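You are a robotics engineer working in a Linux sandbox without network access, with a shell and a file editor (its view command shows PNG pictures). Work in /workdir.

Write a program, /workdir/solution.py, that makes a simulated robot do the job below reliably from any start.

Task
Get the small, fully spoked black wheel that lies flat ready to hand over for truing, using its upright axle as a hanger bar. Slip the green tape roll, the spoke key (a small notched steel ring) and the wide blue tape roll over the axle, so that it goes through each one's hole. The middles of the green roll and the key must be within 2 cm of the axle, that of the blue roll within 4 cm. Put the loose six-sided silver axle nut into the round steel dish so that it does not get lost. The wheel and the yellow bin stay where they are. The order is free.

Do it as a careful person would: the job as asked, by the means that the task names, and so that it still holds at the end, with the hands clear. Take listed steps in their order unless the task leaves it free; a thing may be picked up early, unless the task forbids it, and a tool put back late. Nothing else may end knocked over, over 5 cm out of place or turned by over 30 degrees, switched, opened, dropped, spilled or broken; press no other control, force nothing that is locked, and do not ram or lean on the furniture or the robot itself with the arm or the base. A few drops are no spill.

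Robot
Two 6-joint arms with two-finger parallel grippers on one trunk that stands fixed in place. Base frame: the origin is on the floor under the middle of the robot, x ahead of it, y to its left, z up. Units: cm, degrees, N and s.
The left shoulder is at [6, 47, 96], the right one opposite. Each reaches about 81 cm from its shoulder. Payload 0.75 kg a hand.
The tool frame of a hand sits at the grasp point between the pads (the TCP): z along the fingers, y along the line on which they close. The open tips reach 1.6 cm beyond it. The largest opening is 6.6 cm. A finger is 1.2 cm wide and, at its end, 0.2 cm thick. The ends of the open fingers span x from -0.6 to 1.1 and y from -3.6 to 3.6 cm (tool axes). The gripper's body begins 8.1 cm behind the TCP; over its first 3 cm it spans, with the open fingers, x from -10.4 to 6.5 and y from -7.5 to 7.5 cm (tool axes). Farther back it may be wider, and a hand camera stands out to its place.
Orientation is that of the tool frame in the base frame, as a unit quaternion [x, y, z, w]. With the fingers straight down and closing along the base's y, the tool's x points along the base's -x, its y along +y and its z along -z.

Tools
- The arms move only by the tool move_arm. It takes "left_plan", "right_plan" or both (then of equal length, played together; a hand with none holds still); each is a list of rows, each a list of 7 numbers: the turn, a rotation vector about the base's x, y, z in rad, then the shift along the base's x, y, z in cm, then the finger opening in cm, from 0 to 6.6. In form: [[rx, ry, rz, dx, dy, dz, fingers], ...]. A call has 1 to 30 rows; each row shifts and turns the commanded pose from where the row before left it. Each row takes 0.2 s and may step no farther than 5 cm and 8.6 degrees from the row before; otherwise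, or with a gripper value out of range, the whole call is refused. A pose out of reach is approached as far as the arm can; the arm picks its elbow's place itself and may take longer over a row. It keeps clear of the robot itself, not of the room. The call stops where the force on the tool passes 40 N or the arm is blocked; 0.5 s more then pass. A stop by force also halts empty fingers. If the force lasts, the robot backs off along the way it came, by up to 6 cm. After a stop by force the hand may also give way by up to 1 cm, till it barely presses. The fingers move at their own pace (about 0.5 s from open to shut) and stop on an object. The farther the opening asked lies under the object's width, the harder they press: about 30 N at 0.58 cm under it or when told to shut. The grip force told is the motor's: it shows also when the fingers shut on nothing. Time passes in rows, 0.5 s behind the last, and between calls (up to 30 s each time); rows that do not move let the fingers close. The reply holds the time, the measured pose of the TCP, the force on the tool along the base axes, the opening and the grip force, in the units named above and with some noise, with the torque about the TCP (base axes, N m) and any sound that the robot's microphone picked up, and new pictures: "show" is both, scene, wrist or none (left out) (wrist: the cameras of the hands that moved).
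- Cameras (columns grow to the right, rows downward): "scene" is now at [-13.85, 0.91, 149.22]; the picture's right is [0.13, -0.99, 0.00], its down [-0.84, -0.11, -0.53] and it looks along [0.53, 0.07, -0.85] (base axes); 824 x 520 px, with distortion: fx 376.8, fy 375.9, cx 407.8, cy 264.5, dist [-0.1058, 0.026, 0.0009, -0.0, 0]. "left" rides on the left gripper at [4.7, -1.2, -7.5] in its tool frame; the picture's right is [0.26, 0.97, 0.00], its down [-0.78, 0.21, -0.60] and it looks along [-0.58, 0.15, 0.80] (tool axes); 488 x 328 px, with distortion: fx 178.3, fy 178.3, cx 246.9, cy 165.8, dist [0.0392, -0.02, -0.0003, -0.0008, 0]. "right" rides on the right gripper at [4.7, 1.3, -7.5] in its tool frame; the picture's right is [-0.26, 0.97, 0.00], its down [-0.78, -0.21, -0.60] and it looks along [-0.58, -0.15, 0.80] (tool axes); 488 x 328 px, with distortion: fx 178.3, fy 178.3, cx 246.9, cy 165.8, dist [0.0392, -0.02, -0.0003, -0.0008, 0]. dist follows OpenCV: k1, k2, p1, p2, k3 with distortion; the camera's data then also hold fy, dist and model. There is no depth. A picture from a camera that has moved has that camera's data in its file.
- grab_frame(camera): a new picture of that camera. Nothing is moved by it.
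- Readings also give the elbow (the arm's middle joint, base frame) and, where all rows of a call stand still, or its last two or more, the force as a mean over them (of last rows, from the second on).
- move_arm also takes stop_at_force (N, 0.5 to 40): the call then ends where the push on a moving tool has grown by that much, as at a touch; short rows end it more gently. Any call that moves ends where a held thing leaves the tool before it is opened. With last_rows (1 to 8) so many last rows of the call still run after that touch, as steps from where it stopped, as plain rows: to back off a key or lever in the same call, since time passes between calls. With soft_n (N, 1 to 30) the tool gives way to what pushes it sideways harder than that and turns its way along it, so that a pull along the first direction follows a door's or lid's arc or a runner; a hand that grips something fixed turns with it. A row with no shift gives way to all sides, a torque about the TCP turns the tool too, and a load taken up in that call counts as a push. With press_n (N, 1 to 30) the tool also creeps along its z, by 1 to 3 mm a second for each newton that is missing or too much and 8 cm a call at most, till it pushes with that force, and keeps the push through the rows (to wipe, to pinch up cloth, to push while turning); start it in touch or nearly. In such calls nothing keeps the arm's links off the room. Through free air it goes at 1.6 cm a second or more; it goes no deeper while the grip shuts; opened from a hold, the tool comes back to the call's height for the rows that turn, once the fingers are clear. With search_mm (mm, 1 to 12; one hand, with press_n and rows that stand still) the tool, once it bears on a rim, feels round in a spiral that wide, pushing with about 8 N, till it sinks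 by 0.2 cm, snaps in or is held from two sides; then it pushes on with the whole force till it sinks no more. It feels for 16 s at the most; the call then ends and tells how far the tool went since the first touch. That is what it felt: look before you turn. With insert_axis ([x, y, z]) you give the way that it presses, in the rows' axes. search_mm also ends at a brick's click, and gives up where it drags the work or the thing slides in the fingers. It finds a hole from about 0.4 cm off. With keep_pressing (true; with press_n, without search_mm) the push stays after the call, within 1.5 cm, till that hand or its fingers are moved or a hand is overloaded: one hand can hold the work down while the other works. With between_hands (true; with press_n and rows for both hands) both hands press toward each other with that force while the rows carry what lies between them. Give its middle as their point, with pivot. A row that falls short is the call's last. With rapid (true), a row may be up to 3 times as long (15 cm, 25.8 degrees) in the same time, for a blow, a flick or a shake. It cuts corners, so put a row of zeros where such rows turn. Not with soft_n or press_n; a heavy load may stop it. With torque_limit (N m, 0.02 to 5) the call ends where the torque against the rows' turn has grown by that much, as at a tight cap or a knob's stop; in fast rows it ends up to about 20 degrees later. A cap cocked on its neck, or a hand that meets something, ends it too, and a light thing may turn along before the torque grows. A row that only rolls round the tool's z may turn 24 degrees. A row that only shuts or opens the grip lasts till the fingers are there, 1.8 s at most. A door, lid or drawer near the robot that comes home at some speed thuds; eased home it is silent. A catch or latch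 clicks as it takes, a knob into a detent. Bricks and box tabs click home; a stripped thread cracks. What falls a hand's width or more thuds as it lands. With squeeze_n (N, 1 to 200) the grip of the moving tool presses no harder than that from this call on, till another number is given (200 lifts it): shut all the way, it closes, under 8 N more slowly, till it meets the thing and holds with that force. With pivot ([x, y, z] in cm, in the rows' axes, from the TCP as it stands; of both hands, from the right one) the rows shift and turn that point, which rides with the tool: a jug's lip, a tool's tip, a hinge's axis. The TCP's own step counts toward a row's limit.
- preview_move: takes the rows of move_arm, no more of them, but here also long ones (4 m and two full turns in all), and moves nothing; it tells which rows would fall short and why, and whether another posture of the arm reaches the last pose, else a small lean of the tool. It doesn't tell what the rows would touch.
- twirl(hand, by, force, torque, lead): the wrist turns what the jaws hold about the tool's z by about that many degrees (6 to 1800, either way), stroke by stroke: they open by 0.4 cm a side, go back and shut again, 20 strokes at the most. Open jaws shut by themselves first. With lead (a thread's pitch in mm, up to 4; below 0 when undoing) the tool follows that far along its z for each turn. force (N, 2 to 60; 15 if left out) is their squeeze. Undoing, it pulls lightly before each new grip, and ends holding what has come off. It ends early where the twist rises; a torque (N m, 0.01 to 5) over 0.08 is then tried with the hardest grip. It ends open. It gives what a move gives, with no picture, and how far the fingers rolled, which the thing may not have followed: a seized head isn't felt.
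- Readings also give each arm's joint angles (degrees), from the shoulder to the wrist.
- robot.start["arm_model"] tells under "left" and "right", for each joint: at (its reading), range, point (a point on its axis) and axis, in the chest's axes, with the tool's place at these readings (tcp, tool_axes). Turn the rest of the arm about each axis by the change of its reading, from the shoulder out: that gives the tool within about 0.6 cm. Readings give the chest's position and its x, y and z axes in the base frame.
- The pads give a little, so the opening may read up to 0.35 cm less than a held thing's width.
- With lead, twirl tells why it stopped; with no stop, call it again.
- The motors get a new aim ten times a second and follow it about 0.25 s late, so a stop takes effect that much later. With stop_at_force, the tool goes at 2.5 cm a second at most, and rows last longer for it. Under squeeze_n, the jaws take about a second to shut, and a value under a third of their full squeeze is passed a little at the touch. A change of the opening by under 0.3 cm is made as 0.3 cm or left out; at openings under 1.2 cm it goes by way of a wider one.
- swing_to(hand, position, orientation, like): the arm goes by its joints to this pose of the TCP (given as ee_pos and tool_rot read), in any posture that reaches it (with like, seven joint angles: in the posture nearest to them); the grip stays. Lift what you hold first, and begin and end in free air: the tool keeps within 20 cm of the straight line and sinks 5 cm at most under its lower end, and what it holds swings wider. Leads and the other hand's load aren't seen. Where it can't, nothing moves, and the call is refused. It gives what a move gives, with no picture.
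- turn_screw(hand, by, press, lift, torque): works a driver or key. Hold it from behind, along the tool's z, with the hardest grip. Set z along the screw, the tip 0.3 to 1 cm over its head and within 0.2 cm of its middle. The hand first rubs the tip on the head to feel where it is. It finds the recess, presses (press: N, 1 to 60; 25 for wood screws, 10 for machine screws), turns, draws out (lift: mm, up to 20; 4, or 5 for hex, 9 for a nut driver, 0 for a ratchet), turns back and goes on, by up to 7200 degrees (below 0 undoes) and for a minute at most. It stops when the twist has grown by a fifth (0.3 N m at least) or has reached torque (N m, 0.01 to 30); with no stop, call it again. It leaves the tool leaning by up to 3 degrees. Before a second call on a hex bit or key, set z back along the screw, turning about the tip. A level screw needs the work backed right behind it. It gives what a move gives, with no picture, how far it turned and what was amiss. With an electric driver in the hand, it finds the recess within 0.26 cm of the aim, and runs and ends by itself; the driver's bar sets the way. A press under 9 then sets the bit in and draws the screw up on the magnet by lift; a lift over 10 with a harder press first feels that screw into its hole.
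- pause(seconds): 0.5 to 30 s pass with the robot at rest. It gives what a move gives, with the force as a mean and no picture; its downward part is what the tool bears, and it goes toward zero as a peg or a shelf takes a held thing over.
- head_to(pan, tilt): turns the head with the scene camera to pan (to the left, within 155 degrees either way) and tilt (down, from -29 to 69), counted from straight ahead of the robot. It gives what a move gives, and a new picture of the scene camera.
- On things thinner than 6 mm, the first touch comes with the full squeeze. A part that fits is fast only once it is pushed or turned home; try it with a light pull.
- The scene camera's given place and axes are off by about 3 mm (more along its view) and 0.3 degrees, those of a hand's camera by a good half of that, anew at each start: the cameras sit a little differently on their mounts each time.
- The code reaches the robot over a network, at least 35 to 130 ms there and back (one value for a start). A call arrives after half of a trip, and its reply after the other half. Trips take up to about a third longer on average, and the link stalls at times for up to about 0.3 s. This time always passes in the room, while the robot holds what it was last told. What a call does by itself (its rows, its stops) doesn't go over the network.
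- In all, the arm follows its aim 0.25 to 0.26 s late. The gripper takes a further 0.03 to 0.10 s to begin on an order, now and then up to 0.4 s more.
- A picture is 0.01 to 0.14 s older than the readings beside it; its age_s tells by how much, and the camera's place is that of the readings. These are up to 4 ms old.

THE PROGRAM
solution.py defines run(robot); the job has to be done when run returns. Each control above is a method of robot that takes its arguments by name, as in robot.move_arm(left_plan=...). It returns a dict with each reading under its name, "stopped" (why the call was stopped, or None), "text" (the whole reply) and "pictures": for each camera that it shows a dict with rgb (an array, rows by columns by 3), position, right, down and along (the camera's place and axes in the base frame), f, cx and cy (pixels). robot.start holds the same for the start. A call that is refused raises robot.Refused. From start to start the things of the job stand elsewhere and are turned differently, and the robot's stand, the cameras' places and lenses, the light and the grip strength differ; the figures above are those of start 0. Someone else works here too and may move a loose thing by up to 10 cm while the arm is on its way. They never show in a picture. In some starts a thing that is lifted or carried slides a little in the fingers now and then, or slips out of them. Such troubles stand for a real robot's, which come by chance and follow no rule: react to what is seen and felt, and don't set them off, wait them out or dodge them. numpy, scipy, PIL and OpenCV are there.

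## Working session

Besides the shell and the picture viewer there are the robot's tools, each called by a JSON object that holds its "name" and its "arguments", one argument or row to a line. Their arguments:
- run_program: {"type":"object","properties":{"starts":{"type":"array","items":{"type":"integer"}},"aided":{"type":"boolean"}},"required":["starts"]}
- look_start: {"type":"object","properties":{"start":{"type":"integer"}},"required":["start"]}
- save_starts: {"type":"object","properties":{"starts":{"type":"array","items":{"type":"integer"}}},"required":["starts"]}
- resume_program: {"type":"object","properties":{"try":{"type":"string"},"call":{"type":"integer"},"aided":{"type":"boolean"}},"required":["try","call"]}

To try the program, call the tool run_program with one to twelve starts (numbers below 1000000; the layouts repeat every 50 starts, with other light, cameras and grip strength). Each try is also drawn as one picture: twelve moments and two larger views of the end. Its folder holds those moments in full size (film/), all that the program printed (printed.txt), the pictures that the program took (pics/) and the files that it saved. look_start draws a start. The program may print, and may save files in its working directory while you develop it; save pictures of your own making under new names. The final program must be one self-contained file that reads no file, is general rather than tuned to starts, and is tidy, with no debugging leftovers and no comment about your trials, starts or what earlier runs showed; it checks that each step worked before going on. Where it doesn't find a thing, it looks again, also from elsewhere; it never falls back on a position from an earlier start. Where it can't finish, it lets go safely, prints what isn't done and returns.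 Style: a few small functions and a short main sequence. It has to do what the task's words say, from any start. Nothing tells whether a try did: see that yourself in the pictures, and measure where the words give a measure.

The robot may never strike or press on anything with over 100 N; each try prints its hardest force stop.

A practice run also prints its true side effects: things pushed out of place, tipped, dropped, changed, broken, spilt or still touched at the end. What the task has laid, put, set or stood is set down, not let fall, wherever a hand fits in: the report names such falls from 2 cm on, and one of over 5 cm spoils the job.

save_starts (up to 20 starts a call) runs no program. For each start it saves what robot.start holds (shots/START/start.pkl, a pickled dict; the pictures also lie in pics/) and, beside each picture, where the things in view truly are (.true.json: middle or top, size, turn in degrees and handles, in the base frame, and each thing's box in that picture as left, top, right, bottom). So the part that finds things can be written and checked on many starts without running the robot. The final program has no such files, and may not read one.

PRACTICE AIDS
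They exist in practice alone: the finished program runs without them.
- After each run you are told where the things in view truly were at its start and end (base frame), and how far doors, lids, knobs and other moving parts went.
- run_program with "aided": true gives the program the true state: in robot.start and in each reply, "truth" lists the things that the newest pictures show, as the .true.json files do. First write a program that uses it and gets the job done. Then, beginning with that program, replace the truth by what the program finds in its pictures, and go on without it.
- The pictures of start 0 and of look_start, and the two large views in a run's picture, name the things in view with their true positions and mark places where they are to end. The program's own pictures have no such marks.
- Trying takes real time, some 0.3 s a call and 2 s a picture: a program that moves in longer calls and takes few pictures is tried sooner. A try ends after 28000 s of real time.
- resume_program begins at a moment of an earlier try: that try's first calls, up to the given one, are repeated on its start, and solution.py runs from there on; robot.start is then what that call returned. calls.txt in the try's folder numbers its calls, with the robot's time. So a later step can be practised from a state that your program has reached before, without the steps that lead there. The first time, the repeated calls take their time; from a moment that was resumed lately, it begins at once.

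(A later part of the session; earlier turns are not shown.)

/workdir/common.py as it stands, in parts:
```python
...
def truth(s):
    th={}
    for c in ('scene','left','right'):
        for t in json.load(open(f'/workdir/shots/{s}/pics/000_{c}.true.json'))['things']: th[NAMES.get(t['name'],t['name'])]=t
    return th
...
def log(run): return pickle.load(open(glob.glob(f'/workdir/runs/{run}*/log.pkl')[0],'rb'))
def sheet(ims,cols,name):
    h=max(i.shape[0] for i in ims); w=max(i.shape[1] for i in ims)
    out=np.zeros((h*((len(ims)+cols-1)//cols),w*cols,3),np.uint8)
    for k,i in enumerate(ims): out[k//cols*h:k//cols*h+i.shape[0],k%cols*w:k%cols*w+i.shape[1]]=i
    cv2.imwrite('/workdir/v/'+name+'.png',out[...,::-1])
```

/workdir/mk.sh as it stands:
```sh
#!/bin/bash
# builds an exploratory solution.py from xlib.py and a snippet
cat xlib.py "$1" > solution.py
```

View /workdir/v/a.png

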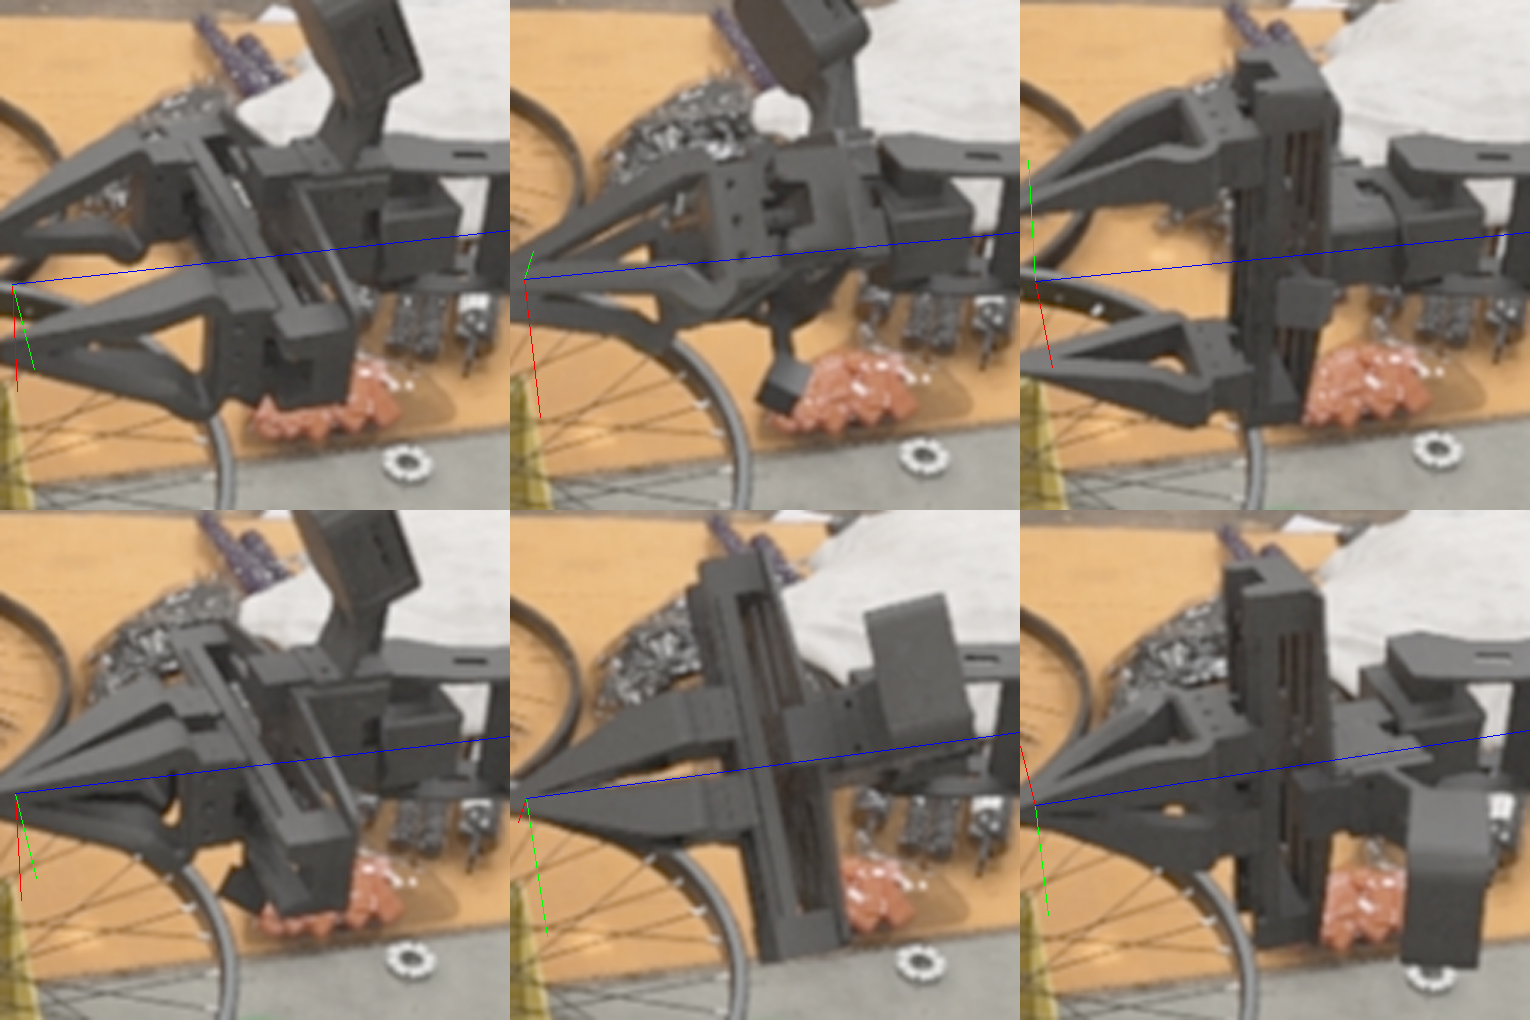

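```bash
cd /workdir
cat > xlib.py <<'E'
import numpy as np, pickle, cv2
from scipy.spatial.transform import Rotation as Rot
LOG=[]
SIDE={'right':1,'left':-1}
LO=np.array([-175,-104,2,-175,-105,-175.]);HI=np.array([175,70,178,175,126,175.])
def pose(r,h): return np.array(r[h+'_ee_pos']),Rot.from_quat(r[h+'_tool_rot'])
def joints(r,h): return np.delete(np.array(r[h+'_joint angles']),2)
def tool(az,tilt,roll=0):
    return Rot.from_euler('ZYZ',[az,180-tilt,roll],degrees=True)
def fk(h,q):
    s=SIDE[h]; a=Rot.from_euler('z',s*q[0],degrees=True)
    f=a*Rot.from_euler('y',q[1]+q[2]-90,degrees=True)
    R=f*Rot.from_euler('XYX',[s*q[3],q[4],s*q[5]],degrees=True)*Rot.from_euler('y',90,degrees=True)
    e=np.array([6,-47*s,96.])+(a*Rot.from_euler('y',q[1]+11.23,degrees=True)).apply([0,0,30.59])
    return e+f.apply([30,0,0])+R.apply([0,0,20]),R
def ik(h,p,R):
    s=SIDE[h]; w=np.array(p,float)-R.apply([0,0,20])-[6,-47*s,96]
    d=np.linalg.norm(w)
    if d>60.4: return []
    az=np.degrees(np.arctan2(w[1],w[0])); el=np.degrees(np.arcsin(w[2]/d))
    A=np.degrees(np.arccos((30.59**2+d*d-900)/(2*30.59*d))); B=np.degrees(np.arccos((900+d*d-30.59**2)/(60*d)))
    q1=90-el-A-11.23; q3=90-q1-(el-B)
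    M=(Rot.from_euler('ZY',[az,B-el],degrees=True).inv()*R*Rot.from_euler('y',-90,degrees=True))
    a,b,c=M.as_euler('XYX',degrees=True); W=lambda v:(v+180)%360-180
    out=[np.array([s*az,q1,q3,s*W(a+k),sg*b,s*W(c+k)]) for k,sg in((0,1),(180,-1))]
    return [q for q in out if (q>LO).all() and (q<HI).all()]
class X:
    def __init__(s,robot):
        s.r=robot; s.last=robot.start; s.rec('start',robot.start) if 0 else None
        s.cmd={h:pose(s.last,h) for h in('left','right')}; s.w={'left':6.6,'right':6.6}
        s.rec('start',robot.start)
    def rec(s,tag,r):
        if 'left_ee_pos' in r or 'right_ee_pos' in r: s.last={**s.last,**r}
        LOG.append((tag,{**s.last,**r},dict(s.cmd))); 
        return r
    def rep(s,h,r):
        p,R=s.cmd[h]; pm,Rm=pose(r,h)
        print(h[0],p.round(1),'err',(pm-p).round(2),np.degrees((Rm*R.inv()).as_rotvec()).round(1),'F',r[h+'_ft_force'],'q',joints(r,h).round(),'w',r[h+'_width'],r[h+'_finger_force'],r['stopped'] or '')
    def go(s,h,p,R=None,w=None,step=3,ang=6,hold=2,**kw):
        p0,R0=s.cmd[h]; p=np.array(p,float)
        if R is None: R=R0
        if w is not None: s.w[h]=w
        rv=(R*R0.inv()).as_rotvec(); d=p-p0
        n=int(max(1,np.ceil(np.linalg.norm(d)/step),np.ceil(np.degrees(np.linalg.norm(rv))/ang)))
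        rows=[[*(rv/n),*(d/n),s.w[h]]]*n+[[0,0,0,0,0,0,s.w[h]]]*hold
        rows=[[float(v) for v in r] for r in rows]
        s.cmd[h]=(p,R)
        for i in range(0,len(rows),30):
            r=s.rec('go',s.r.move_arm(**{h+'_plan':rows[i:i+30]},**kw))
            if r['stopped']: break
        s.rep(h,r)
        if r['stopped']: s.cmd[h]=pose(r,h)
        return r
    def swing(s,h,p,R,k=0):
        q=ik(h,p,R); print('ik',[v.round() for v in q]); q=q[min(k,len(q)-1)]
        s.cmd[h]=(np.array(p,float),R)
        r=s.rec('swing',s.r.swing_to(hand=h,position=[float(v) for v in p],orientation=R.as_quat().tolist(),like=np.insert(q,2,0).tolist()))
        s.rep(h,r); return r
    def grab(s,c): return s.rec('grab',s.r.grab_frame(camera=c))
    def head(s,p,t): return s.rec('head',s.r.head_to(pan=p,tilt=t))
    def save(s): pickle.dump(LOG,open('log.pkl','wb'))
E
python3 - <<'E'
from xlib import *
from common import *
L=log('003')
for tag,r,c in L[:12]:
    if 'right_ee_pos' in r:
        for h in SIDE:
            p,R=fk(h,joints(r,h)); p2,R2=pose(r,h); print((p-p2).round(2),np.degrees((R*R2.inv()).magnitude()).round(2),end=' ')
        print()
for p in ([50,0,103],[45,-5,103],[40,-10,103],[45,-20,79],[55,-20,79],[35,-25,79],[45,-50,79],[58,-40,79],[35,-48,79]):
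    print(p,'arm az',np.degrees(np.arctan2(p[1]+47,p[0]-6)).round())
    for az in (0,30,45,60,75,90,120):
        print('   ',az,[q.round().astype(int).tolist() for q in ik('right',p,tool(az,40,180))])
E
```

```text
[-0.04  0.01 -0.09] 0.18 [-0.01  0.02 -0.04] 0.1 
[-0.03  0.02 -0.04] 0.19 [ 0.01  0.01 -0.03] 0.07 
[-0.02 -0.01 -0.02] 0.04 [-0.03  0.01 -0.03] 0.07 
[-0.03  0.04 -0.04] 0.09 [-0.01 -0.01 -0.01] 0.07 
[-0.01 -0.   -0.02] 0.07 [-0.05  0.   -0.02] 0.1 
[-0.01  0.04  0.01] 0.06 [-0.    0.02 -0.03] 0.09 
[-0.05  0.05 -0.02] 0.09 [ 0.02  0.02 -0.04] 0.09 
[-0.03  0.05 -0.06] 0.11 [ 0.01 -0.02  0.01] 0.11 
[50, 0, 103] arm az 47.0
    0 []
    30 [[51, 35, 52, -16, 56, -154], [51, 35, 52, 164, -56, 26]]
    45 []
    60 [[44, 35, 53, 13, 54, 160], [44, 35, 53, -167, -54, -20]]
    75 [[40, 39, 46, 24, 63, 141], [40, 39, 46, -156, -63, -39]]
    90 [[38, 49, 27, 31, 78, 128], [38, 49, 27, -149, -78, -52]]
    120 []
[45, -5, 103] arm az 47.0
    0 [[58, 28, 64, -36, 68, -114], [58, 28, 64, 144, -68, 66]]
    30 [[52, 19, 79, -19, 46, -149], [52, 19, 79, 161, -46, 31]]
    45 []
    60 [[43, 19, 80, 15, 44, 156], [43, 19, 80, -165, -44, -24]]
    75 [[40, 21, 75, 28, 53, 134], [40, 21, 75, -152, -53, -46]]
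    90 [[37, 27, 67, 35, 64, 118], [37, 27, 67, -145, -64, -62]]
    120 [[34, 45, 35, 40, 95, 100], [34, 45, 35, -140, -95, -80]]
[40, -10, 103] arm az 47.0
    0 [[60, 14, 86, -39, 63, -107], [60, 14, 86, 141, -63, 73]]
    30 [[53, 6, 97, -23, 41, -144], [53, 6, 97, 157, -41, 36]]
    45 [[48, 4, 99, -4, 36, -175]]
    60 [[43, 5, 98, 17, 39, 153], [43, 5, 98, -163, -39, -27]]
    75 [[39, 8, 95, 31, 48, 129], [39, 8, 95, -149, -48, -51]]
    90 [[35, 12, 89, 38, 59, 111], [35, 12, 89, -142, -59, -69]]
    120 [[33, 25, 69, 40, 85, 89], [33, 25, 69, -140, -85, -91]]
[45, -20, 79] arm az 35.0
    0 [[46, 30, 114, -81, 28, -62], [46, 30, 114, 99, -28, 118]]
    30 [[36, 27, 121, -154, 9, -21], [36, 27, 121, 26, -9, 159]]
    45 [[31, 27, 121, 130, 12, 39], [31, 27, 121, -50, -12, -141]]
    60 [[26, 29, 118, 94, 21, 59], [26, 29, 118, -86, -21, -121]]
    75 [[22, 31, 112, 75, 32, 63], [22, 31, 112, -105, -32, -117]]
    90 [[20, 35, 105, 61, 43, 62], [20, 35, 105, -119, -43, -118]]
    120 [[19, 44, 86, 44, 67, 55], [19, 44, 86, -136, -67, -125]]
[55, -20, 79] arm az 29.0
    0 [[37, 40, 95, -64, 25, -88], [37, 40, 95, 116, -25, 92]]
    30 [[29, 37, 100, 20, 3, 159], [29, 37, 100, -160, -3, -21]]
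    45 [[24, 38, 99, 68, 14, 96], [24, 38, 99, -112, -14, -84]]
    60 [[20, 40, 94, 63, 27, 87], [20, 40, 94, -117, -27, -93]]
    75 [[18, 44, 87, 56, 41, 81], [18, 44, 87, -124, -41, -99]]
    90 [[16, 48, 76, 50, 54, 76], [16, 48, 76, -130, -54, -104]]
    120 [[16, 63, 47, 39, 84, 67], [16, 63, 47, -141, -84, -113]]
[35, -25, 79] arm az 37.0
    0 [[54, 20, 138, -97, 31, -36], [54, 20, 138, 83, -31, 144]]
    30 [[41, 17, 145, -161, 23, -9], [41, 17, 145, 19, -23, 171]]
    45 [[33, 17, 145, 160, 23, 9], [33, 17, 145, -20, -23, -171]]
    60 [[26, 18, 142, 124, 26, 25], [26, 18, 142, -56, -26, -155]]
    75 [[20, 20, 137, 96, 32, 36], [20, 20, 137, -84, -32, -144]]
    90 [[18, 23, 131, 75, 39, 41], [18, 23, 131, -105, -39, -139]]
    120 [[17, 30, 116, 49, 57, 41], [17, 30, 116, -131, -57, -139]]
[45, -50, 79] arm az -4.0
    0 [[-7, 19, 140, 167, 19, 7], [-7, 19, 140, -13, -19, -173]]
    30 [[-19, 22, 133, 97, 29, 40], [-19, 22, 133, -83, -29, -140]]
    45 [[-22, 25, 127, 76, 37, 46], [-22, 25, 127, -104, -37, -134]]
    60 [[-23, 28, 119, 61, 47, 47], [-23, 28, 119, -119, -47, -133]]
    75 [[-23, 32, 111, 50, 56, 46], [-23, 32, 111, -130, -56, -134]]
    90 [[-22, 36, 103, 41, 65, 42], [-22, 36, 103, -139, -65, -138]]
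    120 [[-17, 43, 88, 26, 82, 31], [-17, 43, 88, -154, -82, -149]]
[58, -40, 79] arm az 8.0
    0 [[10, 33, 109, -103, 7, -69], [10, 33, 109, 77, -7, 111]]
    30 [[1, 34, 106, 80, 19, 77], [1, 34, 106, -100, -19, -103]]
    45 [[-3, 37, 101, 67, 31, 76], [-3, 37, 101, -113, -31, -104]]
    60 [[-5, 40, 93, 58, 44, 72], [-5, 40, 93, -122, -44, -108]]
    75 [[-6, 45, 83, 50, 57, 68], [-6, 45, 83, -130, -57, -112]]
    90 [[-6, 51, 72, 43, 70, 64], [-6, 51, 72, -137, -70, -116]]
    120 [[-4, 66, 41, 32, 97, 53], [-4, 66, 41, -148, -97, -127]]
[35, -48, 79] arm az -2.0
    0 []
    30 [[-23, 14, 154, 113, 34, 17], [-23, 14, 154, -67, -34, -163]]
    45 [[-27, 16, 148, 88, 38, 25], [-27, 16, 148, -92, -38, -155]]
    60 [[-28, 19, 141, 69, 43, 30], [-28, 19, 141, -111, -43, -150]]
    75 [[-28, 22, 134, 55, 50, 31], [-28, 22, 134, -125, -50, -149]]
    90 [[-26, 25, 127, 44, 57, 31], [-26, 25, 127, -136, -57, -149]]
    120 [[-19, 30, 115, 27, 69, 24], [-19, 30, 115, -153, -69, -156]]
```

```bash
cd /workdir; cat > x2.py <<'E'
def run(robot):
    x=X(robot); g=lambda:x.grab('right')
    try:
        x.go('left',[30,50,112],tool(0,0))
        x.go('right',[32,-42,112],tool(0,0))
        x.head(0,45)
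        x.swing('right',[40,-38,110],tool(55,40,180)); g()
        x.go('right',[48,-35,100]); g()
        x.go('right',[48,-35,92]); g()
        x.go('right',[48,-35,92],tool(30,40,180)); g()
        x.go('right',[48,-35,92],tool(80,40,180)); g()
        x.go('right',[48,-35,92],tool(80,55,180)); g()
        x.go('right',[48,-35,92],tool(55,25,180)); g()
        x.go('right',[50,-30,86],tool(70,40,180)); g();x.grab('scene')
        x.go('right',[58,-40,86],tool(50,40,180)); g()
        x.go('right',[58.5,-40.5,83],tool(50,40,180)); g()
        x.go('right',[45,-42,92],tool(50,40,180)); g()
        x.go('right',[45,-35,108],tool(70,40,180)); g()
        x.go('right',[47,-12,108],tool(70,40,180)); g()
        x.go('right',[50,0,106],tool(70,40,180)); g()
        x.go('right',[49.5,-1,103],tool(70,40,180)); g();x.grab('scene')
        x.go('right',[48.5,-4,101],tool(70,60,180)); g()
        x.go('right',[48.5,-4,100],tool(70,75,180)); g();x.grab('scene')
        x.go('right',[48.5,-4,110],tool(70,75,180)); g()
        x.go('right',[40,-38,110],tool(55,40,180)); g()
        x.go('right',[48,-35,92]); g()
        x.swing('right',[35,-38,110],tool(10,40,0))
        x.go('right',[40,-10,108],tool(45,50,0)); g()
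        x.go('right',[47,-3,105],tool(45,50,0)); g()
        x.go('right',[49,-1,104],tool(45,50,0)); g();x.grab('scene')
        x.go('right',[35,-38,110],tool(10,40,0))
        x.swing('left',[40,38,110],tool(-55,40,180)); x.grab('left')
        x.go('left',[52,33,95]); x.grab('left')
        x.go('left',[59,28,86]); x.grab('left')
        x.go('left',[60,27,83]); x.grab('left');x.grab('scene')
        x.go('left',[52,33,95]); x.grab('left')
    finally: x.save()
E
./mk.sh x2.py
```

```text
(no output)
```

{"name": "run_program", "arguments": {
  "starts": [0],
  "aided": true
}}

```text
start 0: the program ran to its end; ended at 75 s after 66 calls; force stops 0; side effects: none; picture: runs/004_start0/film.png
truly, at the start (base frame, cm): front axle nut middle [60.5, 26.3, 78.4], turned -144.0 degrees; steel parts dish middle [50.9, 40.3, 80.1], turned -53.0 degrees; insulating tape middle [51.0, -24.6, 78.9], turned 44.0 degrees; small laced wheel middle [50.0, 0.0, 92.8], turned -90.0 degrees; spoke key middle [59.1, -40.0, 78.4], turned -95.0 degrees; masking tape middle [42.5, -41.8, 79.2], turned -28.0 degrees; parts bin middle [50.0, 0.0, 84.2], turned -90.0 degrees
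truly, at the end (base frame, cm): front axle nut middle [60.5, 26.3, 78.4], turned -144.0 degrees; steel parts dish middle [50.9, 40.3, 80.1], turned -53.0 degrees; insulating tape middle [51.0, -24.6, 78.9], turned 44.0 degrees; small laced wheel middle [50.6, 1.3, 92.8], turned -91.0 degrees; spoke key middle [59.1, -40.0, 78.4], turned -95.0 degrees; masking tape middle [42.5, -41.8, 79.2], turned -28.0 degrees; parts bin middle [50.0, 0.0, 84.3], turned -90.0 degrees; reflector bag middle [68.2, -36.4, 81.1], turned -90.0 degrees; spanner middle [48.0, -65.0, 78.4], turned -8.0 degrees
.6 -0.2] F [-3.9, 0.5, -8.2] q [  0.  -1.  99.  39.  72. 102.] w 6.6 0.0 
r [ 47. -12. 108.] err [-0.07 -0.18 -0.95] [-0.8  0.9  0.1] F [-12.8, -10.1, -5.2] q [ 32.  15.  77.  27.  59. 134.] w 6.6 0.0 
r [ 50.   0. 106.] err [-0.01  0.01 -1.23] [-0.9  0.6 -0.1] F [-20.7, -19.1, -9.3] q [ 42.  39.  42.  20.  65. 149.] w 6.6 0.2 
r [ 49.5  -1.  103. ] err [ 0.01  0.22 -3.31] [-2.3  2.2  0.1] F [21.5, 19.1, 4.6] q [ 41.  37.  54.  21.  57. 145.] w 6.6 0.0 
r [ 48.5  -4.  101. ] err [-0.09  0.23 -2.77] [-1.8  2.2  0.6] F [15.6, 11.0, -2.6] q [ 36.  26.  87.  65.  32. 100.] w 6.6 0.0 
r [ 48.5  -4.  100. ] err [ 0.16 -0.03  0.13] [-0.1  0.2 -0.5] F [3.5, 1.0, 12.2] q [ 35.  25.  96. 108.  36.  58.] w 6.6 0.1 
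r [ 48.5  -4.  110. ] err [ 0.13  0.11 -3.05] [-2.1  2.3  0.1] F [0.1, -0.3, -7.7] q [35. 20. 88. 85. 34. 85.] w 6.6 0.0 
r [ 40. -38. 110.] err [ 0.31 -0.13 -1.24] [0.2 1.9 0.1] F [6.1, 1.6, -4.1] q [ -4. -16. 110.  36.  69. 113.] w 6.6 0.1 
r [ 48. -35.  92.] err [-0.49 -0.1  -0.84] [0.1 1.2 0.1] F [-10.3, -2.6, 2.6] q [  2.   9. 118.  53.  40.  89.] w 6.6 0.1 
ik [array([ 22., -35., 122., -10.,  54.,  16.]), array([  22.,  -35.,  122.,  170.,  -54., -164.])]
r [ 35. -38. 110.] err [ 0.31  0.12 -0.52] [ 0.2  1.2 -0.5] F [9.2, 1.7, 4.1] q [ 22. -34. 122.  -9.  54.  16.] w 6.6 0.1 
r [ 40. -10. 108.] err [ 0.01  0.02 -0.72] [-0.9  1.  -0.4] F [-8.2, -10.3, -3.3] q [ 49.  -0. 101.  -6.  31.   8.] w 6.6 0.2 
r [ 47.  -3. 105.] err [-0.3   0.06 -0.86] [-0.7  0.8  0. ] F [-13.1, -13.1, -4.9] q [48. 19. 81. -4. 32.  6.] w 6.6 0.0 
r [ 49.  -1. 104.] err [-0.22  0.   -0.94] [-0.8  0.8  0.1] F [-13.8, -14.0, -5.2] q [48. 25. 73. -4. 33.  5.] w 6.6 0.0 
r [ 35. -38. 110.] err [ 0.34  0.1  -0.66] [0.  0.8 0.2] F [8.6, 6.1, 3.7] q [ 22. -34. 123.  -9.  53.  15.] w 6.6 0.1 
ik [array([ -3., -17., 110.,  36.,  69., 114.]), array([  -3.,  -17.,  110., -144.,  -69.,  -66.])]
l [ 40.  38. 110.] err [-0.08  0.17 -0.12] [ 0.5  0.1 -0.5] F [1.0, 1.2, 6.2] q [ -3. -17. 110.  36.  69. 113.] w 6.6 0.1 
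l [52. 33. 95.] err [-0.53  0.16 -0.88] [ 0.3  1.3 -0. ] F [-12.6, 2.0, 0.7] q [  5.  12. 106.  45.  44. 102.] w 6.6 0.0 
l [59. 28. 86.] err [-0.59  0.16 -0.84] [ 0.5  1.2 -0.4] F [-13.4, 4.5, 3.9] q [ 10.  34.  91.  49.  37. 100.] w 6.6 0.1 
l [60. 27. 83.] err [-0.54  0.12 -0.75] [ 0.3  1.4 -0.1] F [-12.4, 3.3, 5.1] q [12. 39. 88. 51. 35. 98.] w 6.6 0.2 
l [52. 33. 95.] err [-0.03  0.06 -1.5 ] [ 0.3  1.9 -0.1] F [15.0, -1.6, -3.6] q [  5.  14. 105.  45.  44. 102.] w 6.6 0.0
```

```bash
cd /workdir; head -22 runs/004_start0/printed.txt; python3 - <<'E'
from common import *
L=log('004'); ims=[]
for i,(tag,r,cmd) in enumerate(L):
    if tag=='grab':
        for c,p in r['pictures'].items():
            if c=='scene': continue
            im=p['rgb'].copy(); cv2.putText(im,f"{i} {r[c+'_ee_pos']}",(5,20),0,.55,(255,255,0),1); ims.append(im)
print(len(ims)); sheet(ims[:12],4,'a'); sheet(ims[12:],4,'b')
E
```

```text
l [ 30.  50. 112.] err [-0.19  0.3   0.22] [-0.9  0.2 -0. ] F [-4.4, -0.9, -5.7] q [ -9. -21. 100.   1. 102.  -8.] w 6.6 0.0 
r [ 32. -42. 112.] err [0.44 0.1  0.45] [0.3 0.9 0. ] F [11.3, 4.1, 8.5] q [ 10. -15.  94.   1. 102.  10.] w 6.6 0.1 
ik [array([ -3., -17., 110.,  36.,  69., 114.]), array([  -3.,  -17.,  110., -144.,  -69.,  -66.])]
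r [ 40. -38. 110.] err [ 0.16 -0.02 -0.78] [-0.2  1.5  0.8] F [9.5, -0.4, 5.3] q [ -3. -16. 109.  36.  69. 113.] w 6.6 0.1 
r [ 48. -35. 100.] err [-0.46 -0.03 -0.78] [-0.2  1.2 -0.1] F [-11.9, -2.1, -0.6] q [  2.   1. 110.  41.  50. 106.] w 6.6 0.1 
r [ 48. -35.  92.] err [-0.15  0.04 -0.19] [0.1 0.3 0.2] F [2.9, -0.1, 6.0] q [  2.   9. 117.  52.  40.  90.] w 6.6 0.0 
r [ 48. -35.  92.] err [-0.23 -0.11 -1.52] [-0.3  2.1  0.1] F [10.7, 0.5, -4.4] q [ 10.   5. 124.  43.  19. 123.] w 6.6 0.1 
r [ 48. -35.  92.] err [-0.3   0.02 -0.58] [-0.2  1.  -0.1] F [-14.8, 2.2, 0.0] q [ -1.  17. 106.  47.  61.  74.] w 6.6 0.0 
r [ 48. -35.  92.] err [ 0.12 -0.03 -0.26] [-0.4  0.1 -0. ] F [1.6, 2.2, 4.6] q [ -6.  20. 108.  63.  66.  59.] w 6.6 0.0 
r [ 48. -35.  92.] err [-0.5  -0.15 -1.97] [-0.4  2.7  0.2] F [0.1, -2.4, -7.3] q [  8.  12. 109.  25.  47. 117.] w 6.6 0.1 
r [ 50. -30.  86.] err [-0.51 -0.13 -0.6 ] [-0.6  1.   0. ] F [-12.1, -0.4, 2.9] q [  7.  24. 109.  56.  43.  76.] w 6.6 0.0 
r [ 58. -40.  86.] err [-0.63  0.34 -0.58] [0.2 0.9 0.6] F [-14.5, 1.2, 3.8] q [-4. 29. 98. 54. 40. 88.] w 6.6 0.0 
r [ 58.5 -40.5  83. ] err [-0.73  0.28 -0.58] [0.2 1.2 0.4] F [-12.9, 1.0, 4.3] q [-4. 34. 98. 57. 39. 83.] w 6.6 0.1 
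r [ 45. -42.  92.] err [-0.01  0.04 -1.16] [0.1 1.4 0.3] F [13.1, -0.2, -5.0] q [ -9.   5. 125.  54.  43.  82.] w 6.6 0.1 
r [ 45. -35. 108.] err [ 0.25 -0.03 -1.38] [-0.2  1.6 -0.2] F [-3.9, 0.5, -8.2] q [  0.  -1.  99.  39.  72. 102.] w 6.6 0.0 
r [ 47. -12. 108.] err [-0.07 -0.18 -0.95] [-0.8  0.9  0.1] F [-12.8, -10.1, -5.2] q [ 32.  15.  77.  27.  59. 134.] w 6.6 0.0 
r [ 50.   0. 106.] err [-0.01  0.01 -1.23] [-0.9  0.6 -0.1] F [-20.7, -19.1, -9.3] q [ 42.  39.  42.  20.  65. 149.] w 6.6 0.2 
r [ 49.5  -1.  103. ] err [ 0.01  0.22 -3.31] [-2.3  2.2  0.1] F [21.5, 19.1, 4.6] q [ 41.  37.  54.  21.  57. 145.] w 6.6 0.0 
r [ 48.5  -4.  101. ] err [-0.09  0.23 -2.77] [-1.8  2.2  0.6] F [15.6, 11.0, -2.6] q [ 36.  26.  87.  65.  32. 100.] w 6.6 0.0 
r [ 48.5  -4.  100. ] err [ 0.16 -0.03  0.13] [-0.1  0.2 -0.5] F [3.5, 1.0, 12.2] q [ 35.  25.  96. 108.  36.  58.] w 6.6 0.1 
r [ 48.5  -4.  110. ] err [ 0.13  0.11 -3.05] [-2.1  2.3  0.1] F [0.1, -0.3, -7.7] q [35. 20. 88. 85. 34. 85.] w 6.6 0.0 
r [ 40. -38. 110.] err [ 0.31 -0.13 -1.24] [0.2 1.9 0.1] F [6.1, 1.6, -4.1] q [ -4. -16. 110.  36.  69. 113.] w 6.6 0.1 
28
```

View /workdir/v/a.png

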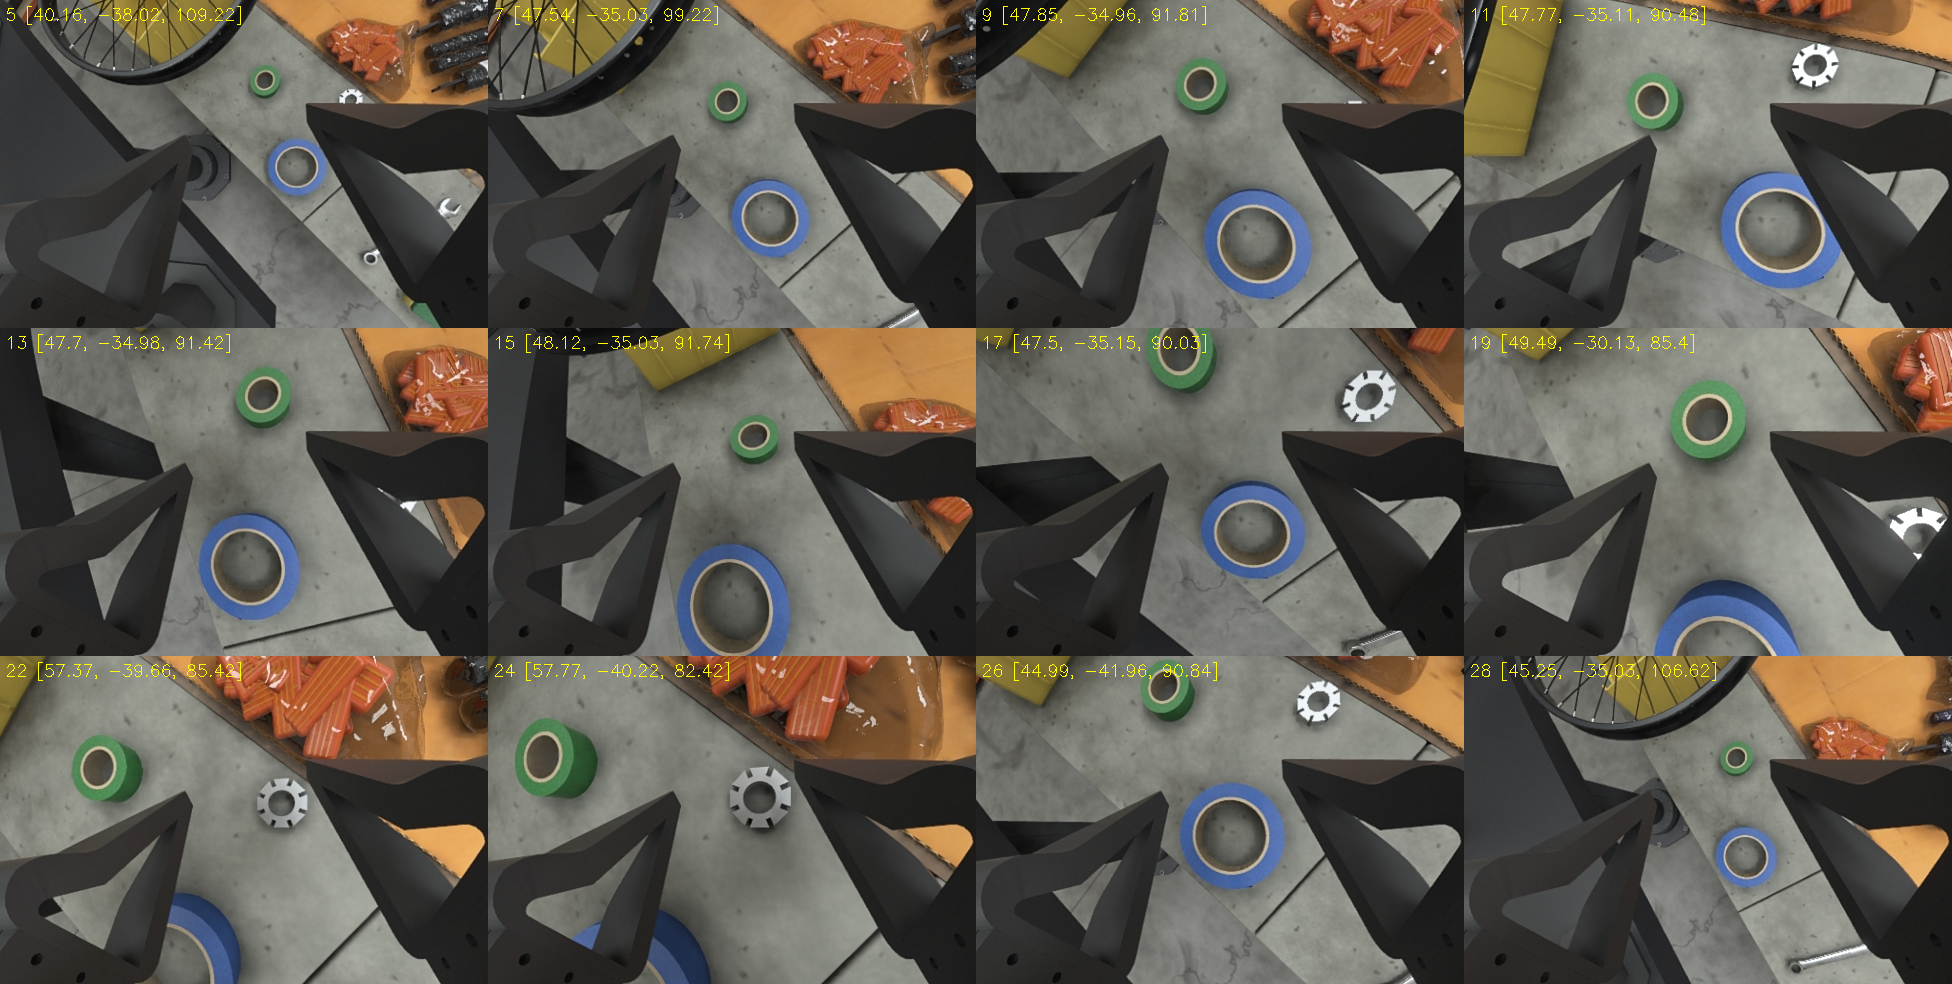

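View /workdir/v/b.png

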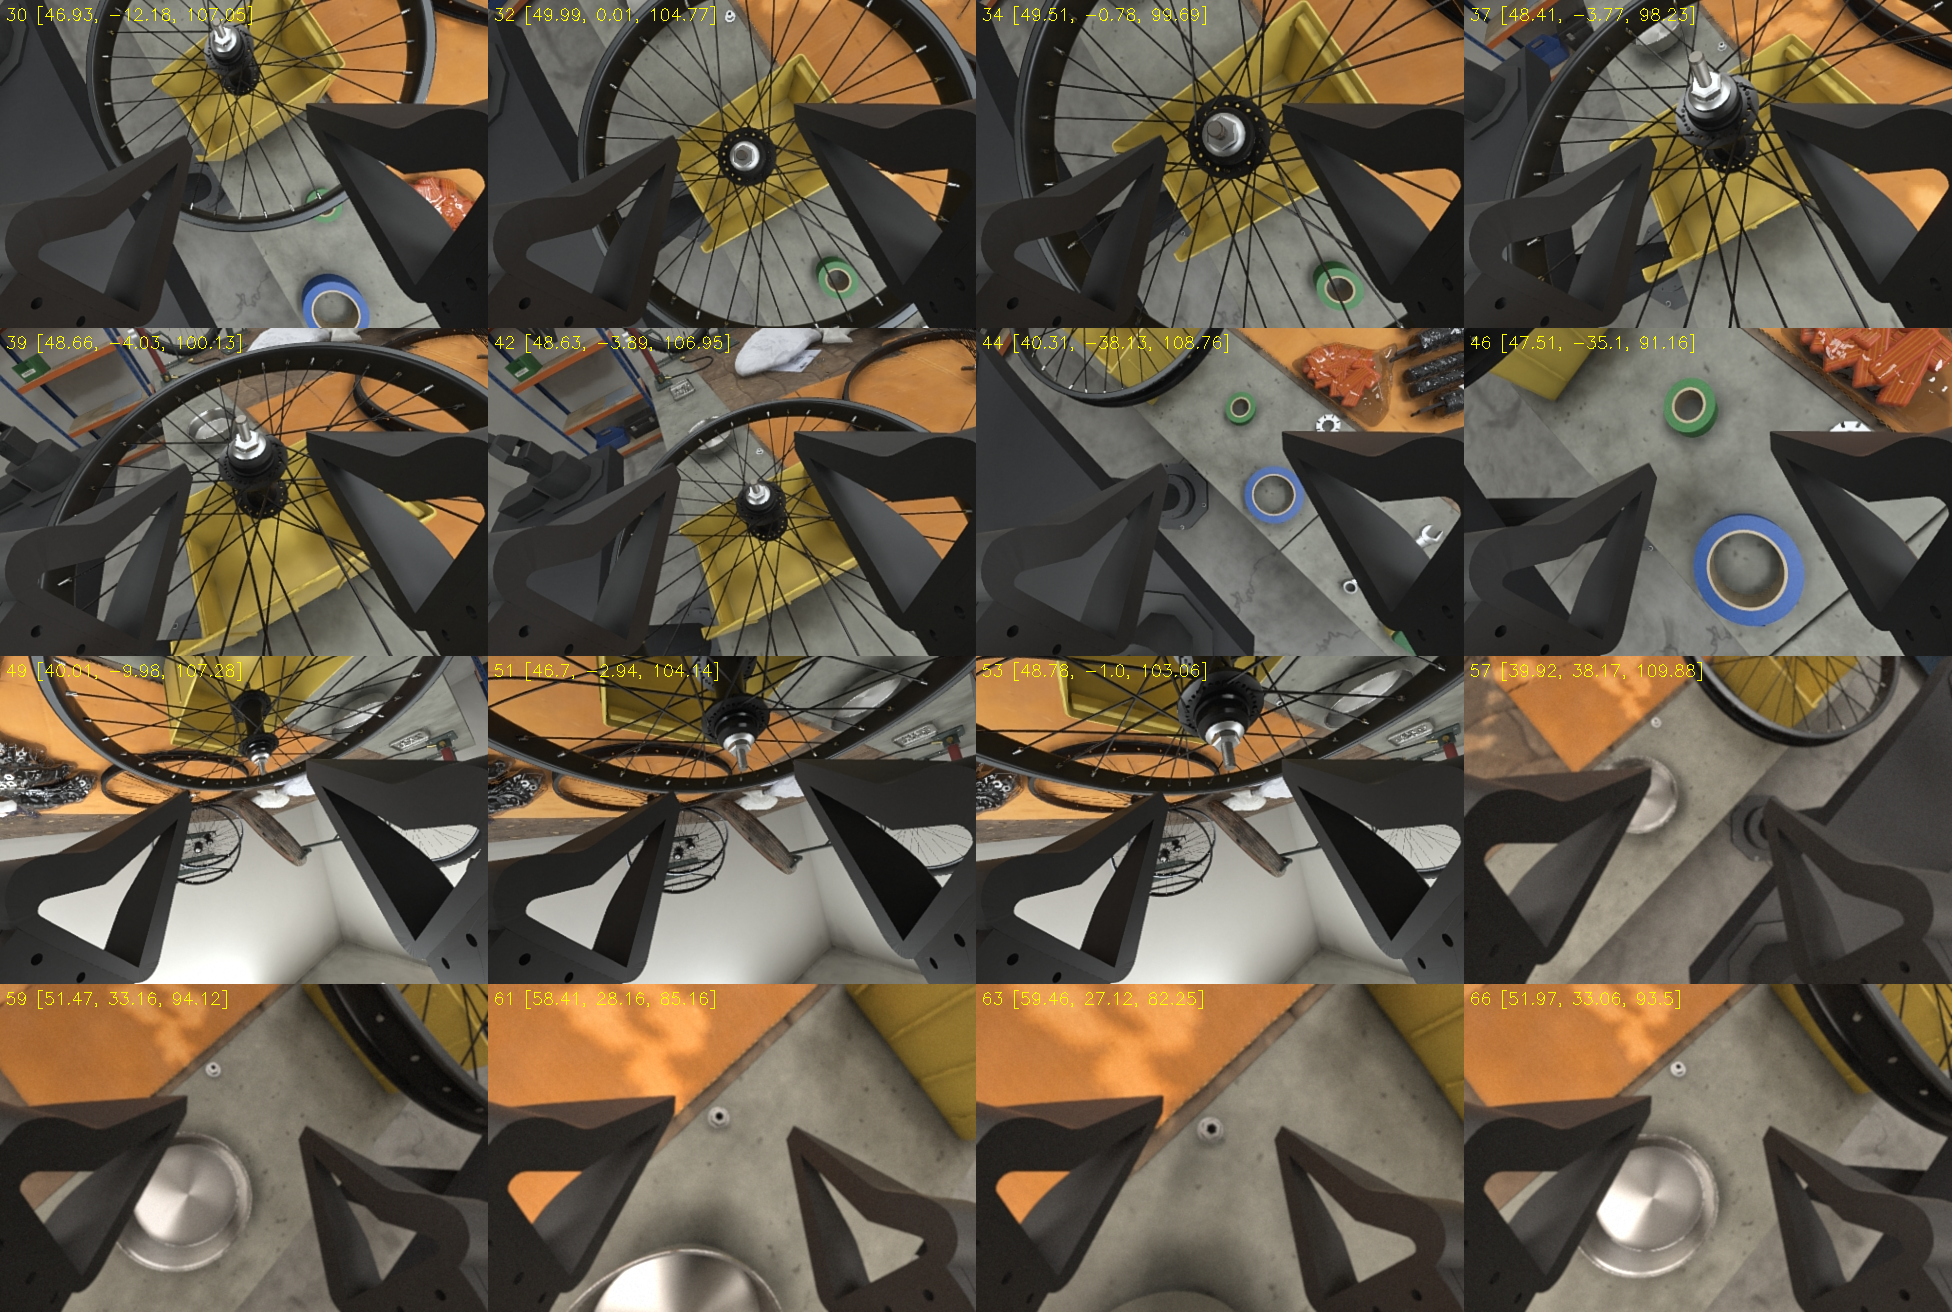

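```bash
cd /workdir; python3 - <<'E'
from common import *
for s in (0,1,2,3,16,18,20):
    t=truth(s); print(s,[(k,t[k]['size'],t[k]['yaw']) for k in ('green','blue','key','nut','dish')])
L=log('004')
for i in (7,19,22,32,61): print(i,[(t['name'],t['box']) for t in L[i][1]['truth']])
ims=[]
for i,c,S in ((37,(240,100),4),(53,(250,75),4),(34,(245,135),4),(39,(245,125),4),(24,(272,140),4),(19,(245,90),4),(63,(235,145),4),(9,(280,240),4)):
    p=list(L[i][1]['pictures'].values())[0]
    im=cv2.getRectSubPix(p['rgb'],(110,120),c); im=(255*(im/255)**0.75).astype(np.uint8)
    ims.append(cv2.resize(im,None,fx=S,fy=S,interpolation=cv2.INTER_CUBIC))
sheet(ims,4,'a')
E
```

```text
0 [('green', [6.2, 6.2, 1.9], 44.0), ('blue', [11.2, 11.2, 2.5], -28.0), ('key', [4.0, 4.0, 0.9], -95.0), ('nut', [1.5, 1.3, 0.9], -144.0), ('dish', [15.0, 14.6, 4.2], -53.0)]
1 [('green', [6.2, 6.2, 1.9], -12.0), ('blue', [11.2, 11.2, 2.5], -90.0), ('key', [4.0, 4.0, 0.9], -75.0), ('nut', [1.5, 1.3, 0.9], 92.0), ('dish', [15.0, 14.6, 4.2], 76.0)]
2 [('green', [6.2, 6.2, 1.9], 162.0), ('blue', [11.2, 11.2, 2.5], -106.0), ('key', [4.0, 4.0, 0.9], -43.0), ('nut', [1.5, 1.3, 0.9], 148.0), ('dish', [15.0, 14.6, 4.2], 56.0)]
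3 [('green', [6.2, 6.2, 1.9], 111.0), ('blue', [11.2, 11.2, 2.5], -90.0), ('key', [4.0, 4.0, 0.9], -159.0), ('nut', [1.5, 1.3, 0.9], -70.0), ('dish', [15.0, 14.6, 4.2], -41.0)]
16 [('green', [6.2, 6.2, 1.9], -71.0), ('blue', [11.2, 11.2, 2.5], -90.0), ('key', [4.0, 4.0, 0.9], -117.0), ('nut', [1.5, 1.3, 0.9], 47.0), ('dish', [15.0, 14.6, 4.2], -81.0)]
18 [('green', [6.2, 6.2, 1.9], -109.0), ('blue', [11.2, 11.2, 2.5], -90.0), ('key', [4.0, 4.0, 0.9], 114.0), ('nut', [1.5, 1.3, 0.9], 112.0), ('dish', [15.0, 14.6, 4.2], -106.0)]
20 [('green', [6.2, 6.2, 1.9], 101.0), ('blue', [11.2, 11.2, 2.5], -90.0), ('key', [4.0, 4.0, 0.9], -74.0), ('nut', [1.5, 1.3, 0.9], 172.0), ('dish', [15.0, 14.6, 4.2], -113.0)]Traceback (most recent call last):
  File "<stdin>", line 5, in <module>
KeyError: 'box'
```

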